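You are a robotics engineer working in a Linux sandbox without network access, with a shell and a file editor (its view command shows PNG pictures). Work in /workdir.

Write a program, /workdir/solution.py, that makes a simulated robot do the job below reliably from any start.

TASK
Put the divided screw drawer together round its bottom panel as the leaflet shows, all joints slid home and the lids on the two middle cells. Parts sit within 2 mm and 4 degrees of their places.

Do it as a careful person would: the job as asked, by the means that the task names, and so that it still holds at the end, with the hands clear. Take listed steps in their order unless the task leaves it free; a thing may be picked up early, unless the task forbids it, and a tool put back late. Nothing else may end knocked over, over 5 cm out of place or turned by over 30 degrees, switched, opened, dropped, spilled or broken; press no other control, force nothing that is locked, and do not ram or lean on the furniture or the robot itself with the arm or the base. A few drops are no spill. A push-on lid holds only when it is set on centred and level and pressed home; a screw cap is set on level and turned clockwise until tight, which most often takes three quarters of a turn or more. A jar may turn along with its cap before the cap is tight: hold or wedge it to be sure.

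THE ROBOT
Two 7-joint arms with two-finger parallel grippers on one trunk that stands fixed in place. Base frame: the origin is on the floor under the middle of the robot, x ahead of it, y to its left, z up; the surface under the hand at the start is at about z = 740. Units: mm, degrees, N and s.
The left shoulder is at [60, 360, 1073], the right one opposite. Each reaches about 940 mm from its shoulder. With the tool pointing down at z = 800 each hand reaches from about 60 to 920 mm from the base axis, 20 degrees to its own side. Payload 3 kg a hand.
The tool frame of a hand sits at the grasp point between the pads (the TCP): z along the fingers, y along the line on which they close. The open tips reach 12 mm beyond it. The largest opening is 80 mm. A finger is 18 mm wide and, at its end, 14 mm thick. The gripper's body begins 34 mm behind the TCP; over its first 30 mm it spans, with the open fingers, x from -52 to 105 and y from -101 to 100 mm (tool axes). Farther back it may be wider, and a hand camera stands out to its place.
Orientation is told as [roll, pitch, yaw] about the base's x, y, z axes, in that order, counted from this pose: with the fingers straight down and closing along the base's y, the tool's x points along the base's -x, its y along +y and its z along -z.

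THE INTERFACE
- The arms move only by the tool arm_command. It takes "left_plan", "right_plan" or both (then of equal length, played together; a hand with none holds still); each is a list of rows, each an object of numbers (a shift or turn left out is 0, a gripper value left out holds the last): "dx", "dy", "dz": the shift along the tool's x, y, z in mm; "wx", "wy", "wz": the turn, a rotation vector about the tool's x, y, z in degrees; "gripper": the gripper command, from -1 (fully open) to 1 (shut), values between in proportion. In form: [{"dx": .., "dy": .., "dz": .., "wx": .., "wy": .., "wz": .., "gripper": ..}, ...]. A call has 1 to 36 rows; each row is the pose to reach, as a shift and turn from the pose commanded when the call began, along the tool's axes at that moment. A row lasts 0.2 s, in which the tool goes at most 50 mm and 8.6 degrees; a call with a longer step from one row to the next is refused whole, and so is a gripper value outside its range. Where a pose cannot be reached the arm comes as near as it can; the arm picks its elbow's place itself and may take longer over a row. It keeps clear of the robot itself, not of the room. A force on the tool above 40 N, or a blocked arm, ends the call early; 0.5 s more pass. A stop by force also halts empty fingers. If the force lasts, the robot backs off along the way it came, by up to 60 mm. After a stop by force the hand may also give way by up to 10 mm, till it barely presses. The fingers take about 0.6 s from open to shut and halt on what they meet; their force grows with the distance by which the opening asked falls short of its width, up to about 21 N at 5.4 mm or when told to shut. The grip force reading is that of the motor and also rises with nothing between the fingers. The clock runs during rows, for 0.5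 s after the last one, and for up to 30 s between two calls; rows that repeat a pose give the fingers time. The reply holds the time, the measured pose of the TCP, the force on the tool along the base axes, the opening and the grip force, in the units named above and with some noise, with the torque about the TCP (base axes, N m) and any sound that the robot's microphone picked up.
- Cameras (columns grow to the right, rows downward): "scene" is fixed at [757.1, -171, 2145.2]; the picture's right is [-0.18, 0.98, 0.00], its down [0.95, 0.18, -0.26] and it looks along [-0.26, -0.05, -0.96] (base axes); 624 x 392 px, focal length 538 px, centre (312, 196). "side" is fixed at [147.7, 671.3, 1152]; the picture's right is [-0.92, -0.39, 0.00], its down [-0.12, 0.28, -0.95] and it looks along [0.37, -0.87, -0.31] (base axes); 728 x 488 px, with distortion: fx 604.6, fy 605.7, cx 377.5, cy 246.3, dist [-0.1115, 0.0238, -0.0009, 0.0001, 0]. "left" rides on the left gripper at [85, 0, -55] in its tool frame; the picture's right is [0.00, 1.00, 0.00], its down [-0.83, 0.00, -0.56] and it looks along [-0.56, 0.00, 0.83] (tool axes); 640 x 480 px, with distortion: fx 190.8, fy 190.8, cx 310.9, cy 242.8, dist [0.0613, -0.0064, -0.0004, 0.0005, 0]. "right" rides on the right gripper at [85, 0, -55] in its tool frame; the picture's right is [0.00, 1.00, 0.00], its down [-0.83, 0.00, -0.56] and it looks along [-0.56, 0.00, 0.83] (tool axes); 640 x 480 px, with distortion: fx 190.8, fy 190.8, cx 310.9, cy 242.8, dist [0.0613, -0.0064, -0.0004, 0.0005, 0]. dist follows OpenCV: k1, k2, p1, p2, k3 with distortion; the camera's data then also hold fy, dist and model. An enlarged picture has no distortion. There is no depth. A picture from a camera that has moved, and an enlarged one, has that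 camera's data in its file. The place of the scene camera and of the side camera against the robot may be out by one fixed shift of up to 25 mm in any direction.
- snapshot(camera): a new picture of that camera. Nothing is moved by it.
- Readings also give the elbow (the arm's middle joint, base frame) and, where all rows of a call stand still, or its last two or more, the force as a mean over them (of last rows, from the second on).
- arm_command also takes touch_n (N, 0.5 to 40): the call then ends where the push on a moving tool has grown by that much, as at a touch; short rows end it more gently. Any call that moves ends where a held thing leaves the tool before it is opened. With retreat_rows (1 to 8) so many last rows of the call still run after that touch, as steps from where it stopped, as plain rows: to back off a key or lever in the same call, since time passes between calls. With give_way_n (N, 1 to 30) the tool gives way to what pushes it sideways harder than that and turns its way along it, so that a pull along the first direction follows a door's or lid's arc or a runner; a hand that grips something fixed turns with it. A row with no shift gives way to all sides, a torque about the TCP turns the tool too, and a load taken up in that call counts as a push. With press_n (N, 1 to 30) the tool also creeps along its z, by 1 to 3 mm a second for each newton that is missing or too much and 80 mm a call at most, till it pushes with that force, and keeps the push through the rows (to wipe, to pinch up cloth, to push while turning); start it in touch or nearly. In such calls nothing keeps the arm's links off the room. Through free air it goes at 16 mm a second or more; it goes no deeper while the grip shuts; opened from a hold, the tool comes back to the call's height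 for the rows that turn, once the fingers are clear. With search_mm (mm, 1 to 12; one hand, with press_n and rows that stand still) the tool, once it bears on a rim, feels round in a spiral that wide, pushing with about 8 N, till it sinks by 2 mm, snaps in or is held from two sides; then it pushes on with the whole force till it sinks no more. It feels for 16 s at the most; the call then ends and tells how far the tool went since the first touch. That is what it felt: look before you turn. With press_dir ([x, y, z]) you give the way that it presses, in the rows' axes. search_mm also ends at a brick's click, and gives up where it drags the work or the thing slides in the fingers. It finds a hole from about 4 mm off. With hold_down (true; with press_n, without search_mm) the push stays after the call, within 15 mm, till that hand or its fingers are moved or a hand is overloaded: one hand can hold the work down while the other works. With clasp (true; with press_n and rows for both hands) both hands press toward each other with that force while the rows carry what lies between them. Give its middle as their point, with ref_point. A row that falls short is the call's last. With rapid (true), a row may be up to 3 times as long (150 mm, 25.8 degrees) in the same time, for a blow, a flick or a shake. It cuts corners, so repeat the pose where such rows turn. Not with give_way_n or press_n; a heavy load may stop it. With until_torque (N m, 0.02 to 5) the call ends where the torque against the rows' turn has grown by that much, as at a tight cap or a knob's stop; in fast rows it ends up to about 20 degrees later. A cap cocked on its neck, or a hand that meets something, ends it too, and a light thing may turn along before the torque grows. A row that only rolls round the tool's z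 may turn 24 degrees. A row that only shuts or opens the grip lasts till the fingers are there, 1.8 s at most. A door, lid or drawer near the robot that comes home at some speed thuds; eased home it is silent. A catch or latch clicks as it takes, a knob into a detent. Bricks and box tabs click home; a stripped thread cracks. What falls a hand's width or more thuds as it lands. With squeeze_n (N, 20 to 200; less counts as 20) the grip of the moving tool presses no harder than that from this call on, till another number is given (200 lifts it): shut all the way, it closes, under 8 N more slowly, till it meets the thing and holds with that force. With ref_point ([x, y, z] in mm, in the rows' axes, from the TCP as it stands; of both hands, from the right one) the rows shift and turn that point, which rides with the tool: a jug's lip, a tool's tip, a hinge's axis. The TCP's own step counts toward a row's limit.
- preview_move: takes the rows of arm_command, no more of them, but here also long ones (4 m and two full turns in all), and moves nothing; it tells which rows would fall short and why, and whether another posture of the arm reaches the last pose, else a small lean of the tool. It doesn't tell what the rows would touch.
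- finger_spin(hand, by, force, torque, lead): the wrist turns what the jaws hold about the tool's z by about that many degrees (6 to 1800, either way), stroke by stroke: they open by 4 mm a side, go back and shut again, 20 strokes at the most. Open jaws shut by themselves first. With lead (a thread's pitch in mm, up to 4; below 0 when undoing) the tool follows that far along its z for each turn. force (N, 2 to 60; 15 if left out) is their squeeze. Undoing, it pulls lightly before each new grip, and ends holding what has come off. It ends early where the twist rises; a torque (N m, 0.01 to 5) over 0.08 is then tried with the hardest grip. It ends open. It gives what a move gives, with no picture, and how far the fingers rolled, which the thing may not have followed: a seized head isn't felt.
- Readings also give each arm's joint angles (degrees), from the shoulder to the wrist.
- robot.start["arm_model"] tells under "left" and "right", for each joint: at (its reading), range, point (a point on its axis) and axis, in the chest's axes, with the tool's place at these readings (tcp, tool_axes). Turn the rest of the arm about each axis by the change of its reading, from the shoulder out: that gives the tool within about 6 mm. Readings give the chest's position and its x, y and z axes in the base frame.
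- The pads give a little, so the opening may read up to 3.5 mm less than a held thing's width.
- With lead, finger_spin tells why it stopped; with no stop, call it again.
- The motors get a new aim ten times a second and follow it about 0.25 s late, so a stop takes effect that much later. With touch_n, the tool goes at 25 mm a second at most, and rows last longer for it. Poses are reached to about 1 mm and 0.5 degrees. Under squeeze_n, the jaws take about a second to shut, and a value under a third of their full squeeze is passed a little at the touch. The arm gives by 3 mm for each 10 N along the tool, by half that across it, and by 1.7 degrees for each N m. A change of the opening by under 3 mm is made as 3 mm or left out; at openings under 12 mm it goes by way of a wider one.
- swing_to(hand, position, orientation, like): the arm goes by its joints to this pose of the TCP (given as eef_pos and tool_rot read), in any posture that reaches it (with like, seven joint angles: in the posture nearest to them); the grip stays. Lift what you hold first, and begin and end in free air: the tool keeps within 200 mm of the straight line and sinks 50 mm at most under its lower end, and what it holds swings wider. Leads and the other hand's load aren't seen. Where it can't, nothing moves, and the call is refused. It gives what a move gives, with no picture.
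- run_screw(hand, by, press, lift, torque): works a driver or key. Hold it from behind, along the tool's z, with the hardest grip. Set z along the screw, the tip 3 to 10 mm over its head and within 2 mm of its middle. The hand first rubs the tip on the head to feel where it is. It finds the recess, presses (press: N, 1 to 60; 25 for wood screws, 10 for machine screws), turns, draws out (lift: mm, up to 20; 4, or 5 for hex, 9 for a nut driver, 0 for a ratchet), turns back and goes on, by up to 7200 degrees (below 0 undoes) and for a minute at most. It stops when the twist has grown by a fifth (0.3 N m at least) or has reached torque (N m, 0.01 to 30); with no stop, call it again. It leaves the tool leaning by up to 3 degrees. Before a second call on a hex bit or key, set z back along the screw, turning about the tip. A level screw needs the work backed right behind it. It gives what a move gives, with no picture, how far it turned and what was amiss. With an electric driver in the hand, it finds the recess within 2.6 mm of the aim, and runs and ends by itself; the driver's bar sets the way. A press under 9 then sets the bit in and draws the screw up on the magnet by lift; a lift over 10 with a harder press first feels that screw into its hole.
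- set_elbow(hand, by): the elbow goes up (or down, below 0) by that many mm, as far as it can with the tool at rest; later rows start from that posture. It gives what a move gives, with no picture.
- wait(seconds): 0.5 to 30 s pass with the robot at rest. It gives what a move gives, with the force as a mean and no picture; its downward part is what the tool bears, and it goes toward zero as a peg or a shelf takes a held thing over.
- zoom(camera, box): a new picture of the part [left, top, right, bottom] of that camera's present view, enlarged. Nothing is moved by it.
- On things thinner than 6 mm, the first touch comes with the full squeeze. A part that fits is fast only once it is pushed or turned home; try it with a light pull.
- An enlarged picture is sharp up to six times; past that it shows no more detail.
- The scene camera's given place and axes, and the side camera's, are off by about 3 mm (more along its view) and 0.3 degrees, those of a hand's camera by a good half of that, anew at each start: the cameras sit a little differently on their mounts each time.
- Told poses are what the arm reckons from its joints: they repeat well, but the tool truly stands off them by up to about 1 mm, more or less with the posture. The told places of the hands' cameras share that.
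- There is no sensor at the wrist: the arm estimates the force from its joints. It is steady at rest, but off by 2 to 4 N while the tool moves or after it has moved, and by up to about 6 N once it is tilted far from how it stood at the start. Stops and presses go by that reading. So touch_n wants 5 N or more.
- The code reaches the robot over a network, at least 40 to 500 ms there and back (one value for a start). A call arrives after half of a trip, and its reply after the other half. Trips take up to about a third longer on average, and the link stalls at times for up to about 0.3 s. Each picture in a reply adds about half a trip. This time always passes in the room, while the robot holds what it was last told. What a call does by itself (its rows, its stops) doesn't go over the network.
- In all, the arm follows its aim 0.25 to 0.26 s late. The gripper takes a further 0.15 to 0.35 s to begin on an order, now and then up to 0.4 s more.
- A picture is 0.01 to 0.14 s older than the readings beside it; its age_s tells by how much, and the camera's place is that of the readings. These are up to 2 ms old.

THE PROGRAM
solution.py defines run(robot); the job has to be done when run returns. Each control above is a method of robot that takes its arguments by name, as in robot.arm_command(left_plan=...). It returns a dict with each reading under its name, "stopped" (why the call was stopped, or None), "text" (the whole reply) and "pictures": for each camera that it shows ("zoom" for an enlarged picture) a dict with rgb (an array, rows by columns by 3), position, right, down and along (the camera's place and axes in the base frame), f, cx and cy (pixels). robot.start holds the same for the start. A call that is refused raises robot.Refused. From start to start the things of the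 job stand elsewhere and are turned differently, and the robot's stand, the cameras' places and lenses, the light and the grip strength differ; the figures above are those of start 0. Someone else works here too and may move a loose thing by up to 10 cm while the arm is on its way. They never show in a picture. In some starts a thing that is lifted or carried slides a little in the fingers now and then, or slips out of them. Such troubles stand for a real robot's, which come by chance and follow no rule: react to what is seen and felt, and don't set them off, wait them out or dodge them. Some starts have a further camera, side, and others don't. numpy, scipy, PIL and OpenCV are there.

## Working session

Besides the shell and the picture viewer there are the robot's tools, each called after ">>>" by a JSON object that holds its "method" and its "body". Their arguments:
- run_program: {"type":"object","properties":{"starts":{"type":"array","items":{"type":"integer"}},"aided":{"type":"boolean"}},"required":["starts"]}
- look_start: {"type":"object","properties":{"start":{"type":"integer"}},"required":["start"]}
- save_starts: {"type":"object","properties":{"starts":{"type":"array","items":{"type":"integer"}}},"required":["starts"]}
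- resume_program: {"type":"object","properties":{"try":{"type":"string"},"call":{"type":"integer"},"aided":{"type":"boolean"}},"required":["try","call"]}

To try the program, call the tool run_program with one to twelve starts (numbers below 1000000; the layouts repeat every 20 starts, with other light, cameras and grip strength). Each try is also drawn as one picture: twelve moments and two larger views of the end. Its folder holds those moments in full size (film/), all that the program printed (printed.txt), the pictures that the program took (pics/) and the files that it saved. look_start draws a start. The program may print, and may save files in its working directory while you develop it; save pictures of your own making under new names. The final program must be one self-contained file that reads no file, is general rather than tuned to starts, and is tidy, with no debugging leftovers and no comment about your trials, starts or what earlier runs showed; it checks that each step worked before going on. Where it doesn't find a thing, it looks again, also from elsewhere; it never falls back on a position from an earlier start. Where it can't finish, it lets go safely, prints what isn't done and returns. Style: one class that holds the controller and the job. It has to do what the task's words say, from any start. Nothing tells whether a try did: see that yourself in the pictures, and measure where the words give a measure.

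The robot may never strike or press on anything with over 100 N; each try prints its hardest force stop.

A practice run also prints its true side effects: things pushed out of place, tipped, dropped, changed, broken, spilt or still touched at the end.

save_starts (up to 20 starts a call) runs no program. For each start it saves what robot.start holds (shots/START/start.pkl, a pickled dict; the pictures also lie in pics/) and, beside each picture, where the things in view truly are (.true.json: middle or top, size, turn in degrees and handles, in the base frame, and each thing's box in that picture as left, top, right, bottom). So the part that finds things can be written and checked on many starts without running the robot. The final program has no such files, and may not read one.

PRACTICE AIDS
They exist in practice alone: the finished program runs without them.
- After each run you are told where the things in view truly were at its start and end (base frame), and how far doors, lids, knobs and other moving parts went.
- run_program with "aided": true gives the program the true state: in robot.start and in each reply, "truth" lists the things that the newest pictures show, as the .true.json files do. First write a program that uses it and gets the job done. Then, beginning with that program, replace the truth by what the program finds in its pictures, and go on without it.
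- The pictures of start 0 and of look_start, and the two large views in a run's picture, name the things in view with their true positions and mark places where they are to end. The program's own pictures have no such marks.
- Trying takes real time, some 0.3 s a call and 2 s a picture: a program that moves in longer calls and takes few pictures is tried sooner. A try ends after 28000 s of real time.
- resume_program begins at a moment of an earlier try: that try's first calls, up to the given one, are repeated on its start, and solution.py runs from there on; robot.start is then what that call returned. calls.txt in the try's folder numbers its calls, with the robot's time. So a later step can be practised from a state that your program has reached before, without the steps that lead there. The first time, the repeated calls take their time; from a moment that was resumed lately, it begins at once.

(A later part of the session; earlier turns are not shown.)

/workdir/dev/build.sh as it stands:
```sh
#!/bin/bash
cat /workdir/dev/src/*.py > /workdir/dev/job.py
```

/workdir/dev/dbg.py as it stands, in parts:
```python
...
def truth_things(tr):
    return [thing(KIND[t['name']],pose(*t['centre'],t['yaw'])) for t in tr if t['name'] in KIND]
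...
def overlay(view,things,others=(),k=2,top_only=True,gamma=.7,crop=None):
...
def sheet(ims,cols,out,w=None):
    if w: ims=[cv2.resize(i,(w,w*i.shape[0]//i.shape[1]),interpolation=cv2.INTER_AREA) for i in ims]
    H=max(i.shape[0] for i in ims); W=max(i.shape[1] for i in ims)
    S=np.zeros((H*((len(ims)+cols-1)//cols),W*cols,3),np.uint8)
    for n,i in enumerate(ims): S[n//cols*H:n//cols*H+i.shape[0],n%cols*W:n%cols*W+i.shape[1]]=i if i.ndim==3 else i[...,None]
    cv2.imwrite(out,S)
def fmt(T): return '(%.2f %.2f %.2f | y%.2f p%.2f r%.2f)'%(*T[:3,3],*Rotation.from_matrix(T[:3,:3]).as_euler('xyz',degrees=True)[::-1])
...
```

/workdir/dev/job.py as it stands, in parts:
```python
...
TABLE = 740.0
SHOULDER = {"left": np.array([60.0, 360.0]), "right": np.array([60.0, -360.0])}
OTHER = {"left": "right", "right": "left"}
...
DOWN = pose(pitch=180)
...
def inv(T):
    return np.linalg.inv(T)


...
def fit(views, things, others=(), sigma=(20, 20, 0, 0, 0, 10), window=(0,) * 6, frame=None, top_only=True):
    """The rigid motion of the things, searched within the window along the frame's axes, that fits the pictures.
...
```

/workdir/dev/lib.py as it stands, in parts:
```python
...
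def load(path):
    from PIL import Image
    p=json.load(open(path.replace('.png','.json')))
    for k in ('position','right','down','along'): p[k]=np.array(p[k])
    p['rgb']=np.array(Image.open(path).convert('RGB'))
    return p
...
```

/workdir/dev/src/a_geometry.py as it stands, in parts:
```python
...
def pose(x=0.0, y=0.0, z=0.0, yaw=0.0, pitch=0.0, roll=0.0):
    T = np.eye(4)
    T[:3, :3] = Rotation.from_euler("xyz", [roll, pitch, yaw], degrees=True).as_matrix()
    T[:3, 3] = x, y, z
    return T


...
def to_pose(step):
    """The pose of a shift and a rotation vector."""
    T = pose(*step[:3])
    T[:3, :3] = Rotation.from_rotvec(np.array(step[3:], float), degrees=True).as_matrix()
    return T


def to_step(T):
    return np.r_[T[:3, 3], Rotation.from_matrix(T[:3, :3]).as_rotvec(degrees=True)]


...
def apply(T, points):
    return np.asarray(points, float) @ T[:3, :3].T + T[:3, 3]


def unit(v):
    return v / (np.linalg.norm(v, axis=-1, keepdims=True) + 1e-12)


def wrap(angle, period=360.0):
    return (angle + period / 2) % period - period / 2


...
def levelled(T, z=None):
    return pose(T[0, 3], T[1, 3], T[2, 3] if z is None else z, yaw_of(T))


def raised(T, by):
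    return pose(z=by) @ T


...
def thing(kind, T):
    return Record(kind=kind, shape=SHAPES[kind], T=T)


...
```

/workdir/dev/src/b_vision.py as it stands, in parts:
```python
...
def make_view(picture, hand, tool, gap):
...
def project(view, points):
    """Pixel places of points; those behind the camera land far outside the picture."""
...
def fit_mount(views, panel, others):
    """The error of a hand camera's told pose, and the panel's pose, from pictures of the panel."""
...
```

```bash
cd /workdir/dev/src && cat > c_plan.py <<'E'


# ---------------------------------------------------------------- the leaflet

def leaflet():
    """The steps in their order. A step's place is given in the panel's frame; each of its joints is a point and a
    direction in which the part has to agree with one that is already there."""
    X, Y = (1, 0), (0, 1)
    steps = []

    def add(name, kind, x, y, z, yaw, joints):
        steps.append(Record(name=name, kind=kind, place=pose(x, y, z - 3, yaw), joints=joints))

    def both(*ends):
        return [(owner, point, way) for owner, point in ends for way in (X, Y)]

    add("front", "front", 0, -84.5, 36, 0, both(("panel", (-107, -81)), ("panel", (107, -81))))
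    for name, s in (("left side", -1), ("right side", 1)):
        add(name, "side", 109 * s, 0, 36, 90 * s, both(("front", (109 * s, -80))) + [("front", (109 * s, 80), X)])
    add("back", "back", 0, 84.5, 36, 180, both(("left side", (-109, 80)), ("right side", (109, 80))))
    for i in (-1, 0, 1):
        add(f"short divider {i + 2}", "short", 53 * i, 0, 29, 90,
            both(("front", (53 * i, -78)), ("back", (53 * i, 78))))
    for i, y in enumerate((-26.5, 26.5)):
        add(f"long divider {i + 1}", "long", 0, y, 29, 0, both(("left side", (-105, y)), ("right side", (105, y))))
    for i, x in enumerate((-26.5, 26.5)):
        add(f"lid {i + 1}", "lid", x, 0, 57.5, 0,
            [(f"short divider {i + 1 + k}", (x, y), X) for k in (0, 1) for y in (-20, 20)]
            + [(f"long divider {1 + k}", (x + dx, 0), Y) for k in (0, 1) for dx in (-20, 20)])
    return steps


STEPS = leaflet()
PLACES = {"panel": np.eye(4), **{step.name: step.place for step in STEPS}}
THICKNESS = {"front": 16, "back": 16, "side": 12, "short": 6, "long": 6, "lid": 13}
SYMMETRY = {"short": 180, "long": 180, "panel": 180, "lid": 90}

# Where the fingers take a part, in its own frame: along it and above its middle.
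GRIPS = {"front": (0, 26), "back": (0, 26), "side": (0, 26), "short": (0, 17), "long": (26.5, 17), "lid": (0, 12)}

# How far above its place a part is when its joints first meet.
ENTRY = {"front": 6, "back": 72, "side": 66, "short": 66, "long": 66, "lid": 7}


def joint_target(step, built):
    """The pose that best meets the step's joints as the built parts really stand."""
    frames = {name: levelled(built[name].T @ inv(PLACES[name]), TABLE + 3) for name, _, _ in step.joints}
    frame = frames[step.joints[0][0]]
    rows, gaps = [], []
    for name, (x, y), (u, v) in step.joints:
        there = apply(inv(frame) @ frames[name], (x, y, 0))
        rows.append((u, v, np.radians(x * v - y * u)))
        gaps.append((there[0] - x) * u + (there[1] - y) * v)
    shift = np.linalg.lstsq(np.array(rows, float), np.array(gaps), rcond=None)[0]
    return frame @ pose(shift[0], shift[1], 0, shift[2]) @ step.place, np.abs(np.array(rows) @ shift - gaps).max()


# ---------------------------------------------------------------- reach

REACH = 310.0, 790.0
WRIST_MIDDLE = {"left": -45.0, "right": 45.0}
WRIST_RANGE = 164.0
PARK = {"left": pose(400, 560, 1060) @ DOWN, "right": pose(400, -600, 1060) @ DOWN}


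def heading(tool):
    """The tool's turn about the vertical, and the lean that remains."""
    x, y, z, w = Rotation.from_matrix((tool @ DOWN)[:3, :3]).as_quat()
    yaw = np.degrees(2 * np.arctan2(z, w))
    return yaw, to_step(pose(yaw=-yaw) @ tool @ DOWN)[3:]


def bearing(hand, tool):
    x, y = tool[:2, 3] - SHOULDER[hand]
    return np.degrees(np.arctan2(y, x))


def wrist_turn(hand, tool):
    """How far the last joint is from the middle of its range."""
    return wrap(heading(tool)[0] - bearing(hand, tool) - WRIST_MIDDLE[hand])


def stretch(hand, tool):
    """The level distance from the shoulder to the wrist."""
    return np.linalg.norm(apply(tool, (0, 0, -200))[:2] - SHOULDER[hand])


def within_reach(hand, point, margin=20.0):
    """The point, drawn towards the shoulder or pushed from it as far as the arm needs."""
    out = np.asarray(point[:2]) - SHOULDER[hand]
    return SHOULDER[hand] + unit(out) * np.clip(np.linalg.norm(out), REACH[0] + 2 * margin, REACH[1] - margin)


def straight(hand, start, end, shift, turn):
    """Poses on the straight way between two tool poses; the wrist turns the way that its range allows."""
    yaws = [wrist_turn(hand, T) + bearing(hand, T) + WRIST_MIDDLE[hand] for T in (start, end)]
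    if abs(wrap(yaws[1] - yaws[0])) < 12:
        yaws[1] = yaws[0] + wrap(yaws[1] - yaws[0])
    a, b = (np.r_[T[:3, 3], yaw, heading(T)[1]] for T, yaw in zip((start, end), yaws))
    count = int(np.ceil(max(np.linalg.norm(b[:3] - a[:3]) / shift, np.linalg.norm(b[3:] - a[3:]) / turn, 0.5)))
    return [pose(*q[:4]) @ to_pose(np.r_[0, 0, 0, q[4:]]) @ DOWN for q in np.linspace(a, b, count + 1)[1:]]
E
cat > d_job.py <<'E'


class Trouble(Exception):
    """A step did not go as planned."""


class Dropped(Trouble):
    """The part is no longer in the fingers."""


class DrawerJob:
    CRUISE = 915.0

    def __init__(self, robot):
        self.robot = robot
        self.tool, self.gap, self.force = {}, {}, {}
        self.read(robot.start)
        self.aim = dict(self.tool)
        self.lens = {h: self.view_of(h, robot.start["pictures"][h], np.eye(4)) for h in SHOULDER}
        self.mount = {h: np.eye(4) for h in SHOULDER}
        self.things = []
        self.built = {}
        self.held = None

    def log(self, *words):
        pass

    # ------------------------------------------------------------ moving

    def read(self, reply):
        for h in SHOULDER:
            roll, pitch, yaw = reply[h + "_tool_rot"]
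            self.tool[h] = pose(*reply[h + "_eef_pos"], yaw, pitch, roll) @ DOWN
            self.gap[h] = reply[h + "_finger_gap"]
            self.force[h] = np.array(reply[h + "_contact_force"])

    def rows(self, hand, poses, opening=None):
        back = inv(self.aim[hand])
        rows = [dict(zip(("dx", "dy", "dz", "wx", "wy", "wz"), map(float, to_step(back @ T)))) for T in poses]
        if opening is not None:
            rows[0]["gripper"] = float(np.clip(1 - opening / 40, -1, 1))
        return {hand + "_plan": rows}

    def play(self, hand, poses, opening=None, **options):
        """Runs the tool through the poses and tells whether a touch ended that early."""
        for first in range(0, len(poses), 36):
            part, start = poses[first:first + 36], self.aim[hand]
            reply = self.robot.arm_command(**self.rows(hand, part, opening), **options)
            self.read(reply)
            stop = reply["stopped"] or ""
            self.aim[hand] = self.tool[hand].copy() if stop or "press_n" in options else part[-1]
            if "on the row's line" in stop:
                way = unit(part[-1][:3, 3] - start[:3, 3])
                self.aim[hand] = part[-1].copy()
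                self.aim[hand][:3, 3] = start[:3, 3] + way * (way @ (self.tool[hand] - start)[:3, 3])
            if self.held and self.held.hand == hand and opening is None and self.gap[hand] < 2:
                raise Dropped("a part slipped out of the fingers")
            if stop and "touch_n" not in options:
                raise Trouble(stop)
            if stop:
                return True
        return False

    def move(self, hand, target, opening=None, shift=35.0, **options):
        return self.play(hand, straight(hand, self.aim[hand], target, shift, 7.5), opening, **options)

    def grip(self, hand, opening):
        self.play(hand, [self.aim[hand]] * 2, opening)

    def rise(self, hand, z, opening=None):
        if self.aim[hand][2, 3] < z - 1:
            self.move(hand, raised(self.aim[hand], z - self.aim[hand][2, 3]), opening, 20.0)

    def travel(self, hand, target, opening=None):
        """Goes up, over and down to the target, with the other hand out of the way."""
        self.park(OTHER[hand])
        self.rise(hand, self.CRUISE)
        self.move(hand, raised(target, max(self.CRUISE - target[2, 3], 0)), opening)
        if target[2, 3] < self.CRUISE:
            self.move(hand, target, shift=20.0)

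    def park(self, hand):
        if np.linalg.norm((self.aim[hand] - PARK[hand])[:3, 3]) > 20:
            self.rise(hand, 980.0)
            self.move(hand, PARK[hand], shift=45.0)

    # ------------------------------------------------------------ looking

    def view_of(self, hand, picture, mount):
        view = make_view(picture, hand, self.tool[hand], self.gap[hand])
        view.camera = view.told @ mount
        return view

    def look(self, hand, points=None):
        """A picture from the hand's camera, enlarged to the points if any are given."""
        if points is None:
            return self.view_of(hand, self.robot.snapshot(camera=hand)["pictures"][hand], self.mount[hand])
        lens = self.lens[hand]
        size = np.array(lens.image.shape[1::-1], float)
        uv = np.clip(project(lens, apply(lens.tool @ inv(self.tool[hand]), points)), 0, size * (1, 0.85))
        span = size * np.clip((1.06 * np.ptp(uv, axis=0) + 12) / size, 1 / 6, 1).max()
        corner = np.clip((uv.min(0) + uv.max(0) - span) / 2, 0, size - span)
        reply = self.robot.zoom(camera=hand, box=[float(v) for v in (*corner, *(corner + span))])
        return self.view_of(hand, reply["pictures"]["zoom"], self.mount[hand])

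    def others(self, *things):
        return [t for t in self.things if not any(t is u for u in things)]

    def refit(self, views, things, least=0.5, **options):
        """Moves the things, as one, to where the pictures show them, if they do."""
        result = fit(views, things, self.others(*things), **options)
        self.log("fit", [t.kind for t in things], result)
        if result.support >= least:
            for t in things:
                t.T = result.motion @ t.T
        return result.support >= least

    def survey(self):
        """Looks over the whole mat and finds the panel, the stands with their boards and the lids."""
        views = []
        for hand, spots in (("left", ((420, 240), (560, 20))), ("right", ((560, -260), (420, -520)))):
            for x, y in spots:
                self.travel(hand, pose(x, y, 1080) @ DOWN, 80)
                views.append(self.look(hand))
        return views

    def calibrate(self, hand):
        """Finds how the hand's camera truly sits, from pictures of the panel at several turns of the wrist."""
        panel = self.built["panel"]
        x, y = within_reach(hand, panel.T[:2, 3])
        middle = bearing(hand, pose(x, y))
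        views = []
        for turn, z in ((-80, 930), (0, 1010), (80, 930), (0, self.CRUISE)):
            self.travel(hand, pose(x, y, z, middle + turn) @ DOWN, 80)
            views.append(self.look(hand, apply(panel.T, 1.05 * panel.shape.corners)))
        result = fit_mount(views, panel, self.others(panel))
        self.log("mount", hand, result, to_step(result.mount))
        self.mount[hand], panel.T = result.mount, result.T
E
cd /workdir/dev && ./build.sh && cat > harness.py <<'E'
import sys,pickle,time; sys.path.insert(0,'/workdir/dev')
from dbg import *
class Spy:
    def __init__(s,robot,job): s._r=robot; s._j=job; s.start=robot.start; s.Refused=robot.Refused; s.n=0
    def __getattr__(s,name):
        f=getattr(s._r,name)
        def call(**k):
            r=f(**k); s.n+=1; j=s._j
            if r.get('truth'): j.truth=r['truth']
            if 'left_eef_pos' in r:
                h='left' if 'left_plan' in k else 'right' if 'right_plan' in k else k.get('hand','right')
                j.out('   #%d %s %s t%.0f'%(s.n,name[:5],h[0],r['clock']),r[h+'_eef_pos'],r[h+'_tool_rot'],'F',r[h+'_contact_force'],'T',r[h+'_ft_torque'],'g',r[h+'_finger_gap'],{a:b for a,b in k.items() if 'plan' not in a and a!='hand'} or '',(r['stopped'] or '')[:100],r.get('heard',''),'' if r['text'].startswith(('clock','stopped')) else r['text'].split('clock')[0][:300])
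                j.last=r
            return r
        return call
class Dev(DrawerJob):
    def __init__(s,robot):
        s.f=open('log.txt','w'); s.truth=robot.start.get('truth'); s.nv=0
        DrawerJob.__init__(s,Spy(robot,s))
    def out(s,*a): print(*a,file=s.f,flush=True)
    def log(s,*a):
        w=[]
        for x in a:
            if isinstance(x,Record) and hasattr(x,'support'): w.append('sup %.2f n%d step %s sd %s'%(x.support,x.seen,x.step,x.spread))
            elif isinstance(x,np.ndarray) and x.shape==(4,4): w.append(fmt(x))
            elif isinstance(x,float): w.append('%.2f'%x)
            else: w.append(x)
        s.out(*w)
    def look(s,hand,points=None):
        v=DrawerJob.look(s,hand,points); n=s.robot.n
        d=dict(vars(v)); d['image']=None
        pickle.dump((d,[(t.kind,t.T) for t in s.things],s.truth,None if not s.held else (s.held.hand,s.held.part.kind,s.held.grip)),open('v%03d.pkl'%n,'wb'))
        s.out('   #%d view %s f%.0f'%(n,hand,v.f))
        return v
E
cat >> dbg.py <<'E'
import glob
def load_view(run,n):
    from PIL import Image
    d,things,tr,held=pickle.load(open(f'{run}/v{n:03d}.pkl','rb'))
    f=[f for f in glob.glob(f'{run}/pics/*.png') if int(f.split('/')[-1].split('_')[0])==n][0]
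    v=Record(**d); v.image=cv2.GaussianBlur(np.asarray(Image.open(f).convert('RGB'),np.float32),(0,0),.8)
    v.things=[thing(k,T) for k,T in things]; v.truth=tr; v.held=held; v.n=n
    return v
def view_numbers(run): return sorted(int(f.split('/v')[-1][:-4]) for f in glob.glob(f'{run}/v*.pkl'))
E
cat > /workdir/solution.py <<'E'
import sys; sys.path.insert(0,'/workdir/dev')
from harness import *
def run(robot):
    j=Dev(robot)
    j.survey()
    j.robot.snapshot(camera='scene'); j.park('right'); j.robot.snapshot(camera='scene')
    j.things=truth_things(j.truth); j.built['panel']=[t for t in j.things if t.kind=='panel'][0]
    for h in ('left','right'):
        j.calibrate(h); j.log(j.built['panel'].T)
        P=apply(j.built['panel'].T,j.built['panel'].shape.corners)
        j.look(h); j.look(h,P[:2]);  j.look(h,P[1:4])
    for kind,h in (('front','right'),('side','left'),('short','left'),('long','right'),('lid','right')):
        t=max((t for t in j.things if t.kind==kind),key=lambda t:t.T[0,3])
        opts=[t.T@pose(yaw=a)@pose(-GRIPS[kind][0],0,GRIPS[kind][1])@DOWN for a in (0,180)]
        g=min(opts,key=lambda T:abs(wrist_turn(h,T)))
        j.travel(h,raised(g,125),THICKNESS[kind]+20)
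        v=j.look(h,apply(t.T,t.shape.corners[1::2]))
        T0=t.T; j.refit([v],[t],window=(4,4,0,0,0,2)); g=t.T@inv(T0)@g; j.log(kind,t.T)
        j.move(h,g,shift=20); j.grip(h,0)
        j.held=Record(hand=h,part=t,grip=inv(j.tool[h])@t.T); Tin=t.T
        for k in range(2):
            t.T=j.tool[h]@j.held.grip
            L=t.shape.half
            V=[j.look(h,apply(t.T,t.shape.corners[1::2])),j.look(h,apply(j.tool[h],[[95,0,-5],[55,0,-5]])),j.look(h,apply(j.tool[h],[[55,0,-5],[-60,0,-5]]))]
            if k==0: j.move(h,raised(g,100),shift=15)
        j.move(h,raised(g,20),shift=15); j.move(h,g,shift=4); j.held=None; t.T=Tin; j.grip(h,THICKNESS[kind]+20)
E
```

```text
(no output)
```

>>> {"method": "run_program", "body": {"starts": [5,7,18], "aided": true}}

```text
start 5: the program crashed; ended at 127 s after 89 calls; force stops 1, the hardest at 58 N; side effects: dr front is still touched; picture: runs/010_start5/film.png
truly, at the start (base frame, mm): drawer bottom panel middle [539.0, -165.0, 743.0], turned -157.0 degrees; walnut drawer front middle [635.0, -526.0, 784.0], turned -93.0 degrees; drawer back middle [693.0, -529.0, 784.0], turned 87.0 degrees; dovetailed drawer side middle [541.0, 121.0, 784.0], turned 98.0 degrees; long divider middle [519.0, -519.0, 771.0], turned -93.0 degrees; walnut cell lid middle [359.0, -99.0, 752.0], turned 13.0 degrees; dovetailed drawer side middle [598.0, 129.0, 784.0], turned 98.0 degrees; long divider middle [577.0, -522.0, 771.0], turned -93.0 degrees; walnut cell lid middle [356.0, -355.0, 752.0], turned 93.0 degrees; short divider middle [369.0, 96.0, 771.0], turned -82.0 degrees; short divider middle [426.0, 104.0, 771.0], turned -82.0 degrees; short divider middle [483.0, 113.0, 771.0], turned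 -82.0 degrees; five-slot stand middle [483.0, 113.0, 752.0], turned -82.0 degrees; screw drawer leaflet middle [836.0, -121.0, 873.0], turned -87.0 degrees; four-slot stand middle [606.0, -524.0, 752.0], turned -93.0 degrees
truly, at the end (base frame, mm): drawer bottom panel middle [539.0, -165.0, 743.0], turned -157.0 degrees; walnut drawer front middle [621.0, -526.0, 786.0], turned -93.0 degrees; drawer back middle [692.0, -529.0, 784.0], turned 87.0 degrees; dovetailed drawer side middle [541.0, 121.0, 784.0], turned 98.0 degrees; long divider middle [518.0, -519.0, 771.0], turned -93.0 degrees; walnut cell lid middle [359.0, -99.0, 752.0], turned 13.0 degrees; dovetailed drawer side middle [597.0, 128.0, 784.0], turned 98.0 degrees; long divider middle [576.0, -522.0, 771.0], turned -93.0 degrees; walnut cell lid middle [356.0, -355.0, 752.0], turned 93.0 degrees; short divider middle [368.0, 96.0, 771.0], turned -82.0 degrees; short divider middle [426.0, 104.0, 771.0], turned -82.0 degrees; short divider middle [483.0, 112.0, 771.0], turned -82.0 degrees; four-slot stand middle [604.0, -524.0, 752.0], turned -93.0 degrees; hold-down arm middle [392.0, 649.0, 768.0], turned -90.0 degrees; hold-down arm middle [464.0, 649.0, 768.0], turned -90.0 degrees; clamp board middle [500.0, 655.0, 747.0], turned -90.0 degrees
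Traceback (most recent call last):
  File "solution.py", line 19, in run
    j.move(h,g,shift=20); j.grip(h,0)
    ~~~~~~^^^^^^^^^^^^^^
  File "/workdir/dev/job.py", line 599, in move
    return self.play(hand, straight(hand, self.aim[hand], target, shift, 7.5), opening, **options)
           ~~~~~~~~~^^^^^^^^^^^^^^^^^^^^^^^^^^^^^^^^^^^^^^^^^^^^^^^^^^^^^^^^^^^^^^^^^^^^^^^^^^^^^^
  File "/workdir/dev/job.py", line 593, in play
    raise Trouble(stop)
job.Trouble: stopped in row 7 (right hand): the force on the tool passed its limit at 58 N (the readings are from after the stop); the commanded pose is now the measured one

start 7: the program ran to its end; ended at 158 s after 116 calls; force stops 0; side effects: none; picture: runs/010_start7/film.png
truly, at the start (base frame, mm): drawer bottom panel middle [527.0, -54.0, 743.0], turned 97.0 degrees; walnut drawer front middle [579.0, -390.0, 784.0], turned -110.0 degrees; drawer back middle [634.0, -410.0, 784.0], turned 70.0 degrees; dovetailed drawer side middle [585.0, 229.0, 784.0], turned 110.0 degrees; long divider middle [470.0, -351.0, 771.0], turned -110.0 degrees; walnut cell lid middle [356.0, -90.0, 752.0], turned -120.0 degrees; dovetailed drawer side middle [640.0, 249.0, 784.0], turned 110.0 degrees; long divider middle [525.0, -370.0, 771.0], turned -110.0 degrees; walnut cell lid middle [340.0, -206.0, 752.0], turned 11.0 degrees; short divider middle [422.0, 169.0, 771.0], turned -70.0 degrees; short divider middle [476.0, 189.0, 771.0], turned -70.0 degrees; short divider middle [531.0, 209.0, 771.0], turned -70.0 degrees; screw drawer leaflet middle [865.0, -175.0, 873.0], turned -91.0 degrees; five-slot stand middle [531.0, 209.0, 752.0], turned -70.0 degrees; four-slot stand middle [552.0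, -380.0, 752.0], turned -110.0 degrees
truly, at the end (base frame, mm): drawer bottom panel middle [527.0, -54.0, 743.0], turned 97.0 degrees; walnut drawer front middle [579.0, -390.0, 784.0], turned -110.0 degrees; drawer back middle [634.0, -410.0, 784.0], turned 70.0 degrees; dovetailed drawer side middle [585.0, 229.0, 784.0], turned 110.0 degrees; long divider middle [470.0, -351.0, 771.0], turned -110.0 degrees; walnut cell lid middle [356.0, -89.0, 752.0], turned -120.0 degrees; dovetailed drawer side middle [639.0, 249.0, 784.0], turned 110.0 degrees; long divider middle [525.0, -371.0, 771.0], turned -110.0 degrees; walnut cell lid middle [340.0, -206.0, 752.0], turned 11.0 degrees; short divider middle [422.0, 169.0, 771.0], turned -70.0 degrees; short divider middle [476.0, 189.0, 771.0], turned -70.0 degrees; short divider middle [531.0, 209.0, 771.0], turned -70.0 degrees; five-slot stand middle [531.0, 209.0, 752.0], turned -70.0 degrees; four-slot stand middle [552.0, -380.0, 752.0], turned -110.0 degrees

start 18: the program ran to its end; ended at 163 s after 116 calls; force stops 0; side effects: none; picture: runs/010_start18/film.png
truly, at the start (base frame, mm): drawer bottom panel middle [540.0, -143.0, 743.0], turned -114.0 degrees; walnut drawer front middle [587.0, -529.0, 784.0], turned -96.0 degrees; drawer back middle [645.0, -536.0, 784.0], turned 84.0 degrees; dovetailed drawer side middle [555.0, 121.0, 784.0], turned 94.0 degrees; long divider middle [472.0, -516.0, 771.0], turned -96.0 degrees; walnut cell lid middle [342.0, -104.0, 752.0], turned -86.0 degrees; dovetailed drawer side middle [613.0, 125.0, 784.0], turned 94.0 degrees; long divider middle [530.0, -523.0, 771.0], turned -96.0 degrees; walnut cell lid middle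 [323.0, -421.0, 752.0], turned 103.0 degrees; short divider middle [381.0, 109.0, 771.0], turned -86.0 degrees; short divider middle [439.0, 113.0, 771.0], turned -86.0 degrees; short divider middle [497.0, 117.0, 771.0], turned -86.0 degrees; five-slot stand middle [497.0, 117.0, 752.0], turned -86.0 degrees; screw drawer leaflet middle [802.0, -149.0, 873.0], turned -89.0 degrees; four-slot stand middle [559.0, -526.0, 752.0], turned -96.0 degrees; backer insert middle [558.0, 655.0, 760.0], turned -86.0 degrees
truly, at the end (base frame, mm): drawer bottom panel middle [540.0, -143.0, 743.0], turned -114.0 degrees; walnut drawer front middle [587.0, -530.0, 784.0], turned -96.0 degrees; drawer back middle [645.0, -536.0, 784.0], turned 84.0 degrees; dovetailed drawer side middle [555.0, 121.0, 784.0], turned 94.0 degrees; long divider middle [472.0, -516.0, 771.0], turned -96.0 degrees; walnut cell lid middle [341.0, -104.0, 752.0], turned -86.0 degrees; dovetailed drawer side middle [612.0, 125.0, 784.0], turned 94.0 degrees; long divider middle [529.0, -523.0, 771.0], turned -96.0 degrees; walnut cell lid middle [323.0, -421.0, 752.0], turned 103.0 degrees; short divider middle [381.0, 109.0, 771.0], turned -86.0 degrees; short divider middle [439.0, 113.0, 771.0], turned -86.0 degrees; short divider middle [498.0, 117.0, 771.0], turned -86.0 degrees; five-slot stand middle [497.0, 117.0, 752.0], turned -86.0 degrees
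```

```bash
cd /workdir && cut -c1-200 runs/010_start5/log.txt | tail -32; grep -hE "mount|^fit" runs/010_start{7,18}/log.txt
```

```text
   #62 view left f306
   #63 view left f447
   #64 view left f527
   #65 arm_c l t94 [597.6, 128.8, 830.3] [0.0, 0.1, -81.9] F [0.4, -0.8, -1.3] T [-0.1, 0.23, 0.06] g 11.8    
   #66 arm_c l t96 [598.4, 128.3, 819.5] [-0.3, 0.0, -81.9] F [-3.6, 2.0, 21.7] T [-0.11, 0.56, 0.09] g 11.8    
   #67 arm_c l t98 [598.1, 128.1, 819.6] [-0.3, 0.0, -81.9] F [0.5, -0.3, 0.4] T [-0.16, 0.24, 0.06] g 31.8    
   #68 arm_c l t100 [597.3, 128.8, 915.2] [-0.2, 0.0, -81.9] F [1.4, -1.0, -1.8] T [-0.09, 0.33, -0.05] g 31.8    
   #69 arm_c l t102 [482.8, 112.5, 914.3] [-0.1, 0.0, -81.9] F [2.1, -0.5, -0.9] T [-0.04, 0.43, -0.16] g 25.8    
   #70 arm_c l t103 [482.7, 112.5, 912.5] [-0.3, 0.0, -81.9] F [2.6, 0.4, -0.5] T [-0.19, 0.5, -0.06] g 25.8    
   #71 view left f533
fit ['short'] sup 0.89 n318 step [-0.17 -0.72  0.    0.    0.   -0.1 ] sd [0.11 0.03 0.   0.   0.   0.04]
short (482.27 113.07 771.00 | y-82.10 p0.00 r0.00)
   #72 arm_c l t105 [482.6, 113.1, 787.5] [-0.2, 0.0, -81.8] F [0.6, 0.5, 0.4] T [-0.2, 0.28, 0.08] g 25.8    
   #73 arm_c l t107 [482.6, 113.3, 787.6] [-0.2, 0.0, -82.3] F [1.1, 1.0, -0.1] T [-0.22, 0.22, 0.09] g 5.5    
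   #74 view left f330
   #75 view left f447
   #76 view left f527
   #77 arm_c l t109 [482.3, 113.2, 888.0] [-0.3, 0.0, -82.3] F [0.9, -0.9, -1.7] T [-0.21, 0.3, -0.07] g 5.5    
   #78 view left f330
   #79 view left f447
   #80 view left f527
   #81 arm_c l t112 [482.7, 112.5, 807.8] [0.1, -0.2, -82.0] F [0.2, 0.1, 1.0] T [-0.27, 0.31, 0.13] g 5.5    
   #82 arm_c l t114 [482.7, 112.3, 787.7] [0.1, -0.1, -82.0] F [1.5, -0.8, -0.4] T [-0.05, 0.43, 0.15] g 5.5    
   #83 arm_c l t115 [482.6, 112.3, 787.7] [0.1, -0.1, -82.0] F [1.3, -0.6, -0.5] T [-0.07, 0.42, 0.16] g 26.5    
   #84 arm_c l t118 [482.1, 112.9, 979.6] [0.1, -0.1, -82.0] F [1.1, 0.1, -2.7] T [-0.25, 0.2, -0.08] g 26.5    
   #85 arm_c l t121 [399.5, 560.2, 1059.6] [-0.1, -0.2, -0.1] F [1.4, -1.0, -0.8] T [0.01, 0.19, 0.0] g 26.5    
   #86 arm_c r t124 [575.8, -548.1, 914.9] [0.0, 0.2, 87.0] F [-0.4, 0.4, 0.3] T [-0.3, 0.01, 0.04] g 26.0    
   #87 arm_c r t124 [575.7, -548.4, 912.9] [-0.1, 0.2, 86.8] F [-0.2, 1.0, 0.1] T [-0.32, -0.04, 0.03] g 26.0    
   #88 view right f459
fit ['long'] sup 0.89 n434 step [-0.18 -3.19 -0.    0.   -0.   -0.43] sd [0.19 0.03 0.   0.   0.   0.03]
long (573.83 -521.65 771.00 | y-93.43 p-0.00 r0.00)
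   #89 arm_c r t127 [571.9, -549.0, 827.6] [-2.0, 0.2, 87.0] F [0.2, 1.3, 0.3] T [-0.24, 0.04, 0.16] g 26.0  stopped in row 7 (right hand): the force on the tool passed its limit at 58 N (the readings
mount left sup 0.92 n3012 step [-0.   -0.   -0.   -0.    0.    0.   -0.    0.01  0.01  0.    0.   -0.  ] sd [0.03 0.02 0.   0.   0.   0.29 0.46 0.15 0.05 0.03 0.16 0.24] [ 0.47 -1.53  0.27  0.11  0.04  0.28]
mount right sup 0.92 n3014 step [-0.   -0.   -0.   -0.    0.   -0.    0.01  0.01  0.    0.   -0.   -0.  ] sd [0.03 0.02 0.   0.   0.   0.3  0.45 0.14 0.05 0.03 0.17 0.24] [-0.15  2.14 -0.47  0.05  0.14  0.06]
fit ['front'] sup 0.87 n574 step [ 0.97 -0.23 -0.   -0.   -0.   -0.02] sd [0.08 0.03 0.   0.   0.   0.03]
fit ['side'] sup 0.88 n386 step [-1.13  0.79  0.    0.   -0.   -0.02] sd [0.08 0.03 0.   0.   0.   0.04]
fit ['short'] sup 0.89 n318 step [ 0.92 -0.43  0.    0.    0.   -0.04] sd [0.11 0.03 0.   0.   0.   0.04]
fit ['long'] sup 0.90 n434 step [ 0.98 -0.7  -0.   -0.   -0.   -0.01] sd [0.19 0.03 0.   0.   0.   0.03]
fit ['lid'] sup 0.73 n208 step [ 1.25 -0.06 -0.   -0.    0.    0.06] sd [0.05 0.05 0.   0.   0.   0.15]
mount left sup 0.92 n3014 step [-0.   -0.   -0.    0.   -0.   -0.    0.01 -0.01  0.01  0.   -0.   -0.  ] sd [0.03 0.02 0.   0.   0.   0.3  0.45 0.13 0.04 0.02 0.17 0.24] [-0.65 -1.86  2.33 -0.22 -0.15 -0.05]
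mount right sup 0.92 n3011 step [ 0.   -0.   -0.   -0.    0.   -0.    0.04  0.    0.01  0.   -0.   -0.  ] sd [0.03 0.03 0.   0.   0.   0.29 0.48 0.15 0.05 0.03 0.17 0.24] [-0.45 -3.33 -1.85  0.08 -0.14 -0.09]
fit ['front'] sup 0.86 n571 step [ 1.42  0.1  -0.   -0.   -0.   -0.05] sd [0.08 0.04 0.   0.   0.   0.03]
fit ['side'] sup 0.88 n386 step [-0.34  0.21  0.    0.   -0.   -0.29] sd [0.08 0.03 0.   0.   0.   0.04]
fit ['short'] sup 0.89 n318 step [ 0.1   0.    0.    0.    0.   -0.27] sd [0.11 0.03 0.   0.   0.   0.04]
fit ['long'] sup 0.89 n434 step [ 3.83 -0.84  0.    0.    0.   -0.  ] sd [0.2  0.03 0.   0.   0.   0.03]
fit ['lid'] sup 0.64 n208 step [ 1.25 -0.38  0.   -0.    0.    0.57] sd [0.05 0.06 0.   0.   0.   0.15]
```

```bash
cd /workdir/dev && grep view ../runs/010_start18/log.txt | awk '{printf "%s%s%s ", $1,$3,$4}'; cat > t2.py <<'E'
from dbg import *
run='../runs/010_start18'
log=open(run+'/log.txt').read().split('\n')
ims=[]
for i,l in enumerate(log):
    if l.startswith('fit'):
        n=int(log[i-1].split()[0][1:]); kind=l.split("'")[1]
        v=load_view(run,n); t=max((t for t in v.things if t.kind==kind),key=lambda t:t.T[0,3]); o=[u for u in v.things if u is not t]
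        r=fit([v],[t],o,window=(4,4,0,0,0,2)); t.T=r.motion@t.T
        ims.append(overlay(v,[t],o,k=2))
ims.append(overlay(load_view(run,view_numbers(run)[1]),[]))
sheet(ims,3,'../pics/a.png',660)
E
python3 t2.py
```

```text
#3leftf191 #5leftf191 #8rightf191 #10rightf191 #15leftf383 #17leftf496 #19leftf346 #21leftf388 #22leftf191 #23leftf1201 #24leftf530 #28rightf370 #30rightf425 #32rightf347 #34rightf332 #35rightf191 #36rightf1158 #37rightf1079 #39rightf311 #42rightf220 #43rightf448 #44rightf528 #46rightf220 #47rightf448 #48rightf528 #55leftf495 #58leftf306 #59leftf440 #60leftf524 #62leftf306 #63leftf440 #64leftf524 #71leftf533 #74leftf327 #75leftf440 #76leftf524 #78leftf327 #79leftf440 #80leftf524 #88rightf460 #91rightf328 #92rightf448 #93rightf528 #95rightf328 #96rightf448 #97rightf528 #104rightf1150 #107rightf847 #108rightf448 #109rightf528 #111rightf847 #112rightf448 #113rightf528 Traceback (most recent call last):
  File "/workdir/dev/t2.py", line 8, in <module>
    v=load_view(run,n); t=max((t for t in v.things if t.kind==kind),key=lambda t:t.T[0,3]); o=[u for u in v.things if u is not t]
  File "/workdir/dev/dbg.py", line 34, in load_view
    f=[f for f in glob.glob(f'{run}/pics/*.png') if int(f.split('/')[-1].split('_')[0])==n][0]
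      ~~~~~~~~~~~~~~~~~~~~~~~~~~~~~~~~~~~~~~~~~~~~~~~~~~~~~~~~~~~~~~~~~~~~~~~~~~~~~~~~~~~~~^^^
IndexError: list index out of range
```

View /workdir/pics/a.png

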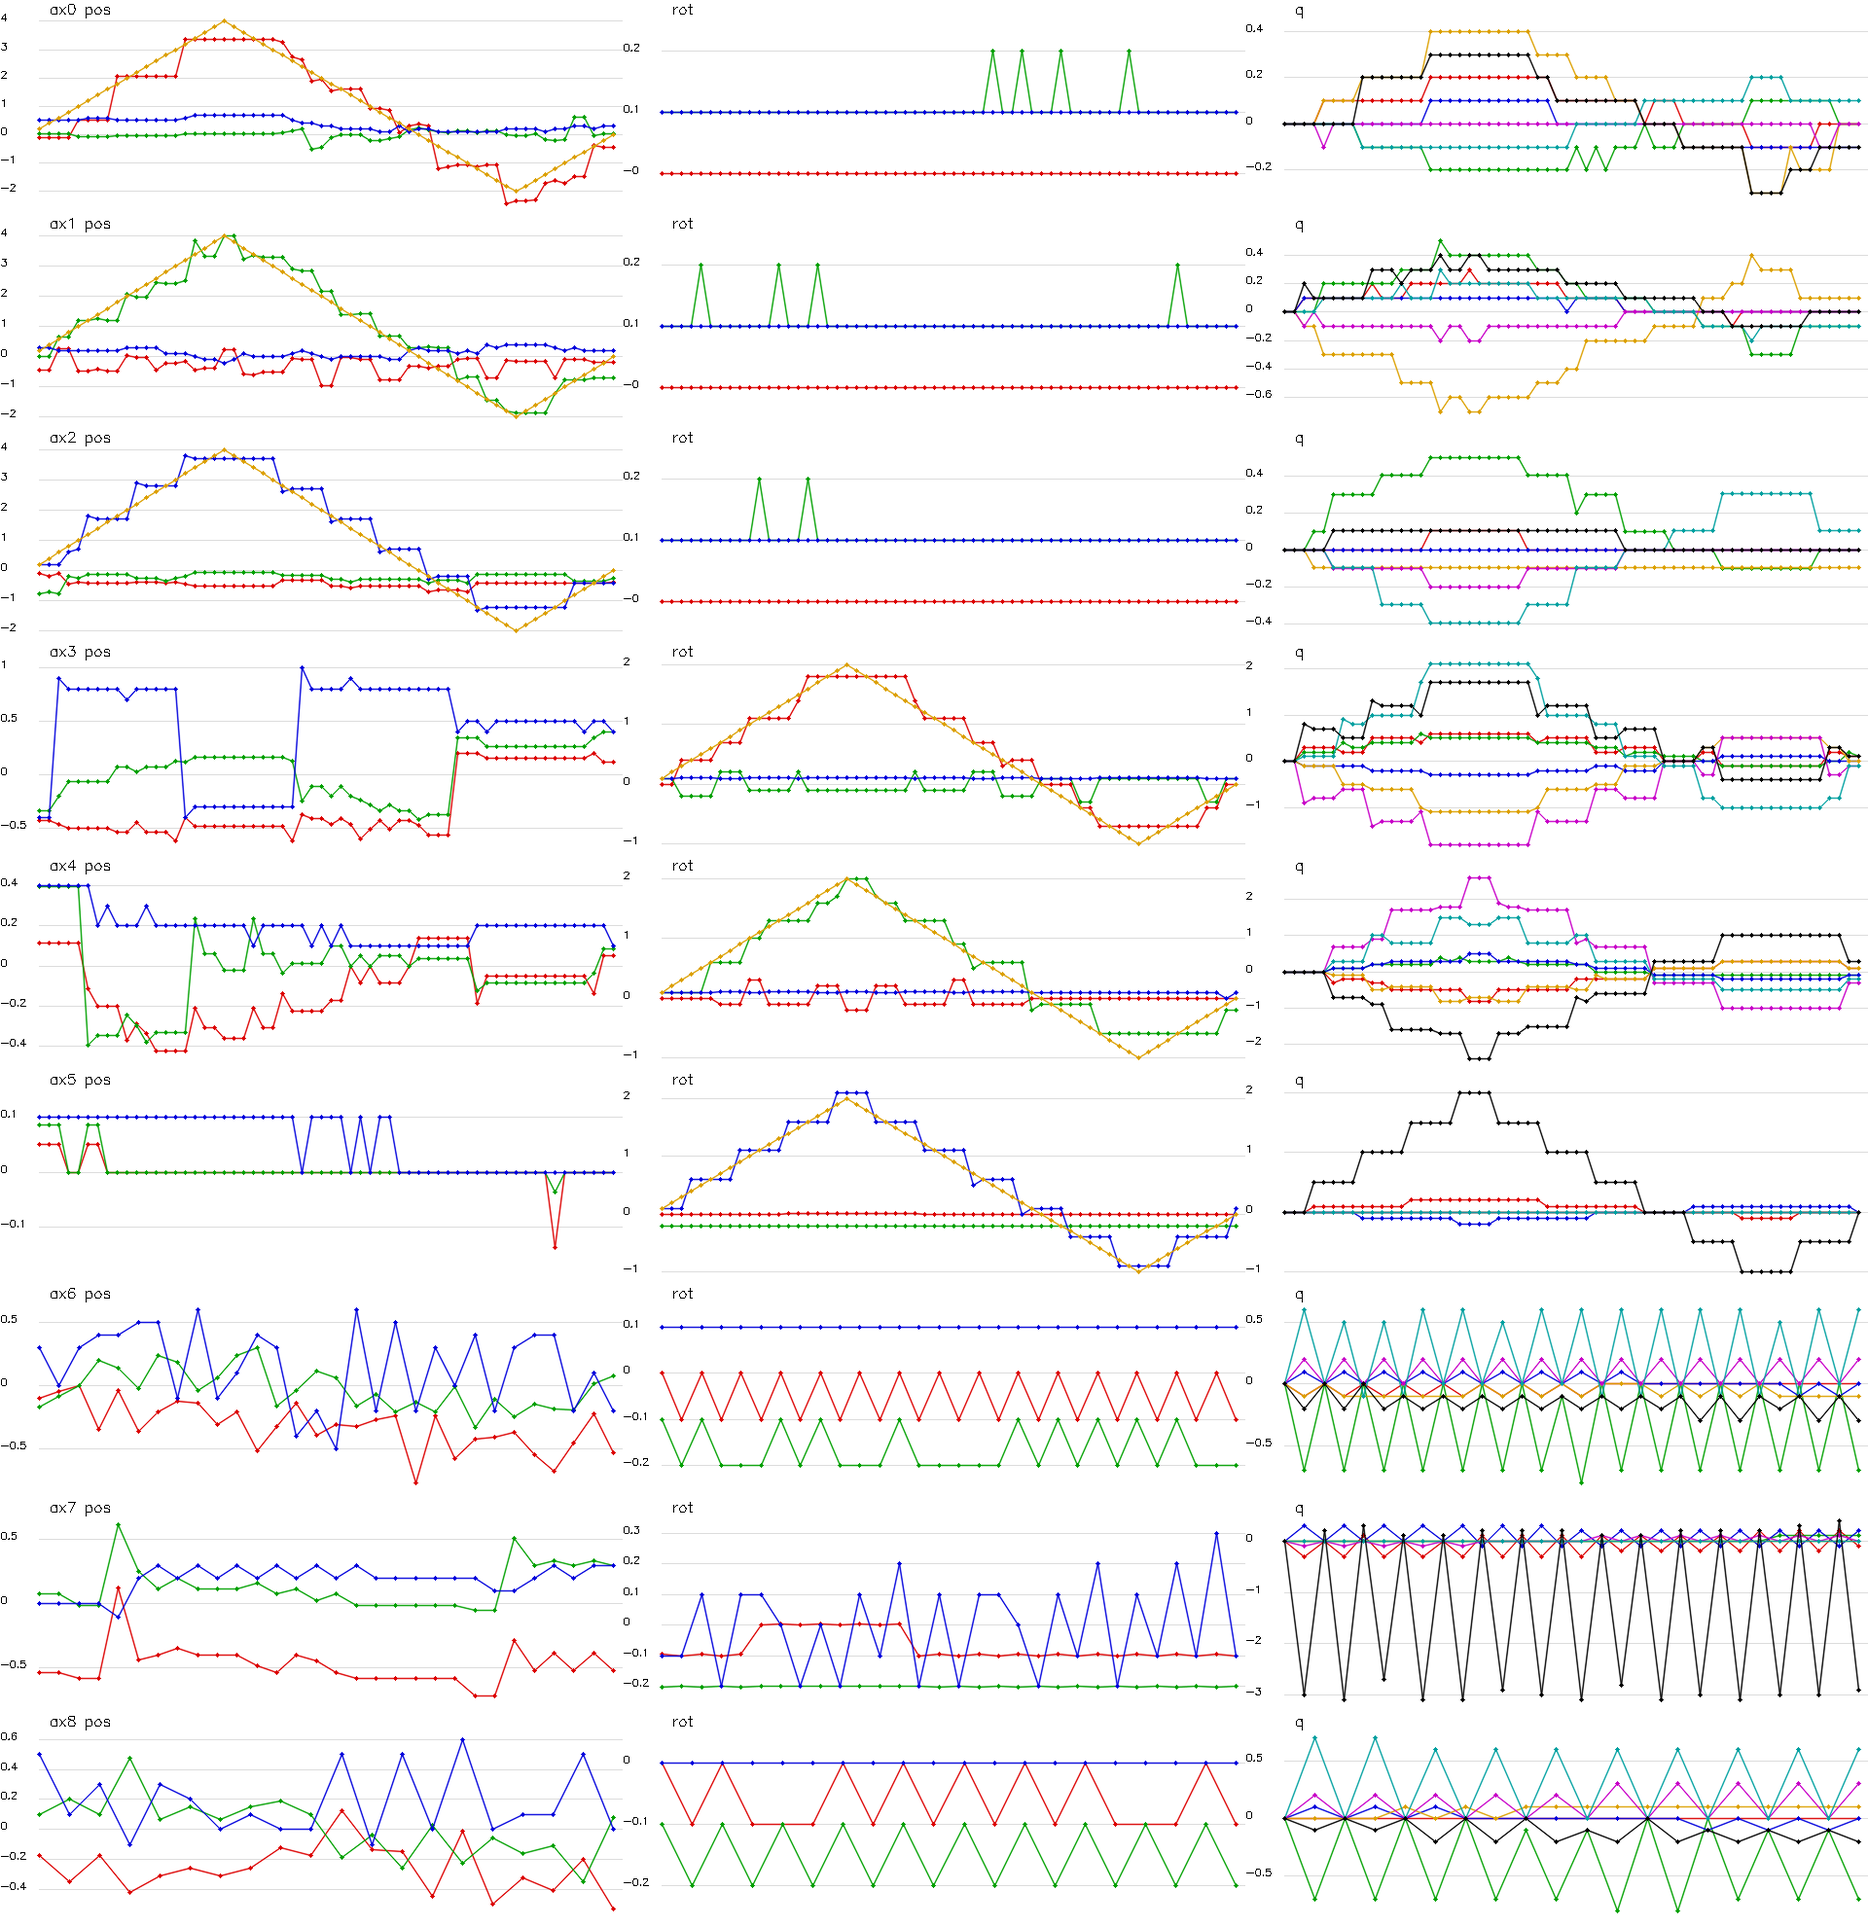

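```bash
cd /workdir/dev && ls ../runs/010_start18/pics/*.png | head -12 | xargs -n1 basename | tr '\n' ' '; head -8 ../runs/010_start18/calls.txt | cut -c1-150; sed -i 's/split(._.)\[0\])==n\]\[0\]/split("_")[0])==n+1][0]/' dbg.py; grep -n "==n" dbg.py
```

```text
000_left.png 000_right.png 000_scene.png 000_side.png 004_left.png 006_left.png 010_right.png 013_right.png 014_scene.png 016_scene.png 019_zoom.png 021_zoom.png 1 3.3 s arm_command
2 5.2 s arm_command
3 5.4 s snapshot
4 7.9 s arm_command
5 8.1 s snapshot
6 11.6 s arm_command
7 15.3 s arm_command
8 15.5 s snapshot
34:    f=[f for f in glob.glob(f'{run}/pics/*.png') if int(f.split('/')[-1].split("_")[0])==n+1][0]
```

```bash
cd /workdir/dev && python3 - <<'E'
s=open('dbg.py').read()
i=s.index("    f=[f for f in glob"); j=s.index("\n",i)
s=s[:i]+"    f=[f for f,m in pic_index(run) if np.allclose(m['position'],d['told'][:3,3],atol=1e-3) and abs(m['f']-d['f'])<1e-3 and abs(m['cy']-.5-d['centre'][1])<1e-3 and int(f.split('/')[-1].split('_')[0])>=n][0]"+s[j:]
s+='''
import functools
@functools.lru_cache(None)
def pic_index(run): return [(f,json.load(open(f[:-3]+'json'))) for f in sorted(glob.glob(f'{run}/pics/*.png'),key=lambda f:int(f.split('/')[-1].split('_')[0]))]
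'''
open('dbg.py','w').write(s)
E
rm ../pics/a.png; python3 t2.py
```

```text
(no output)
```

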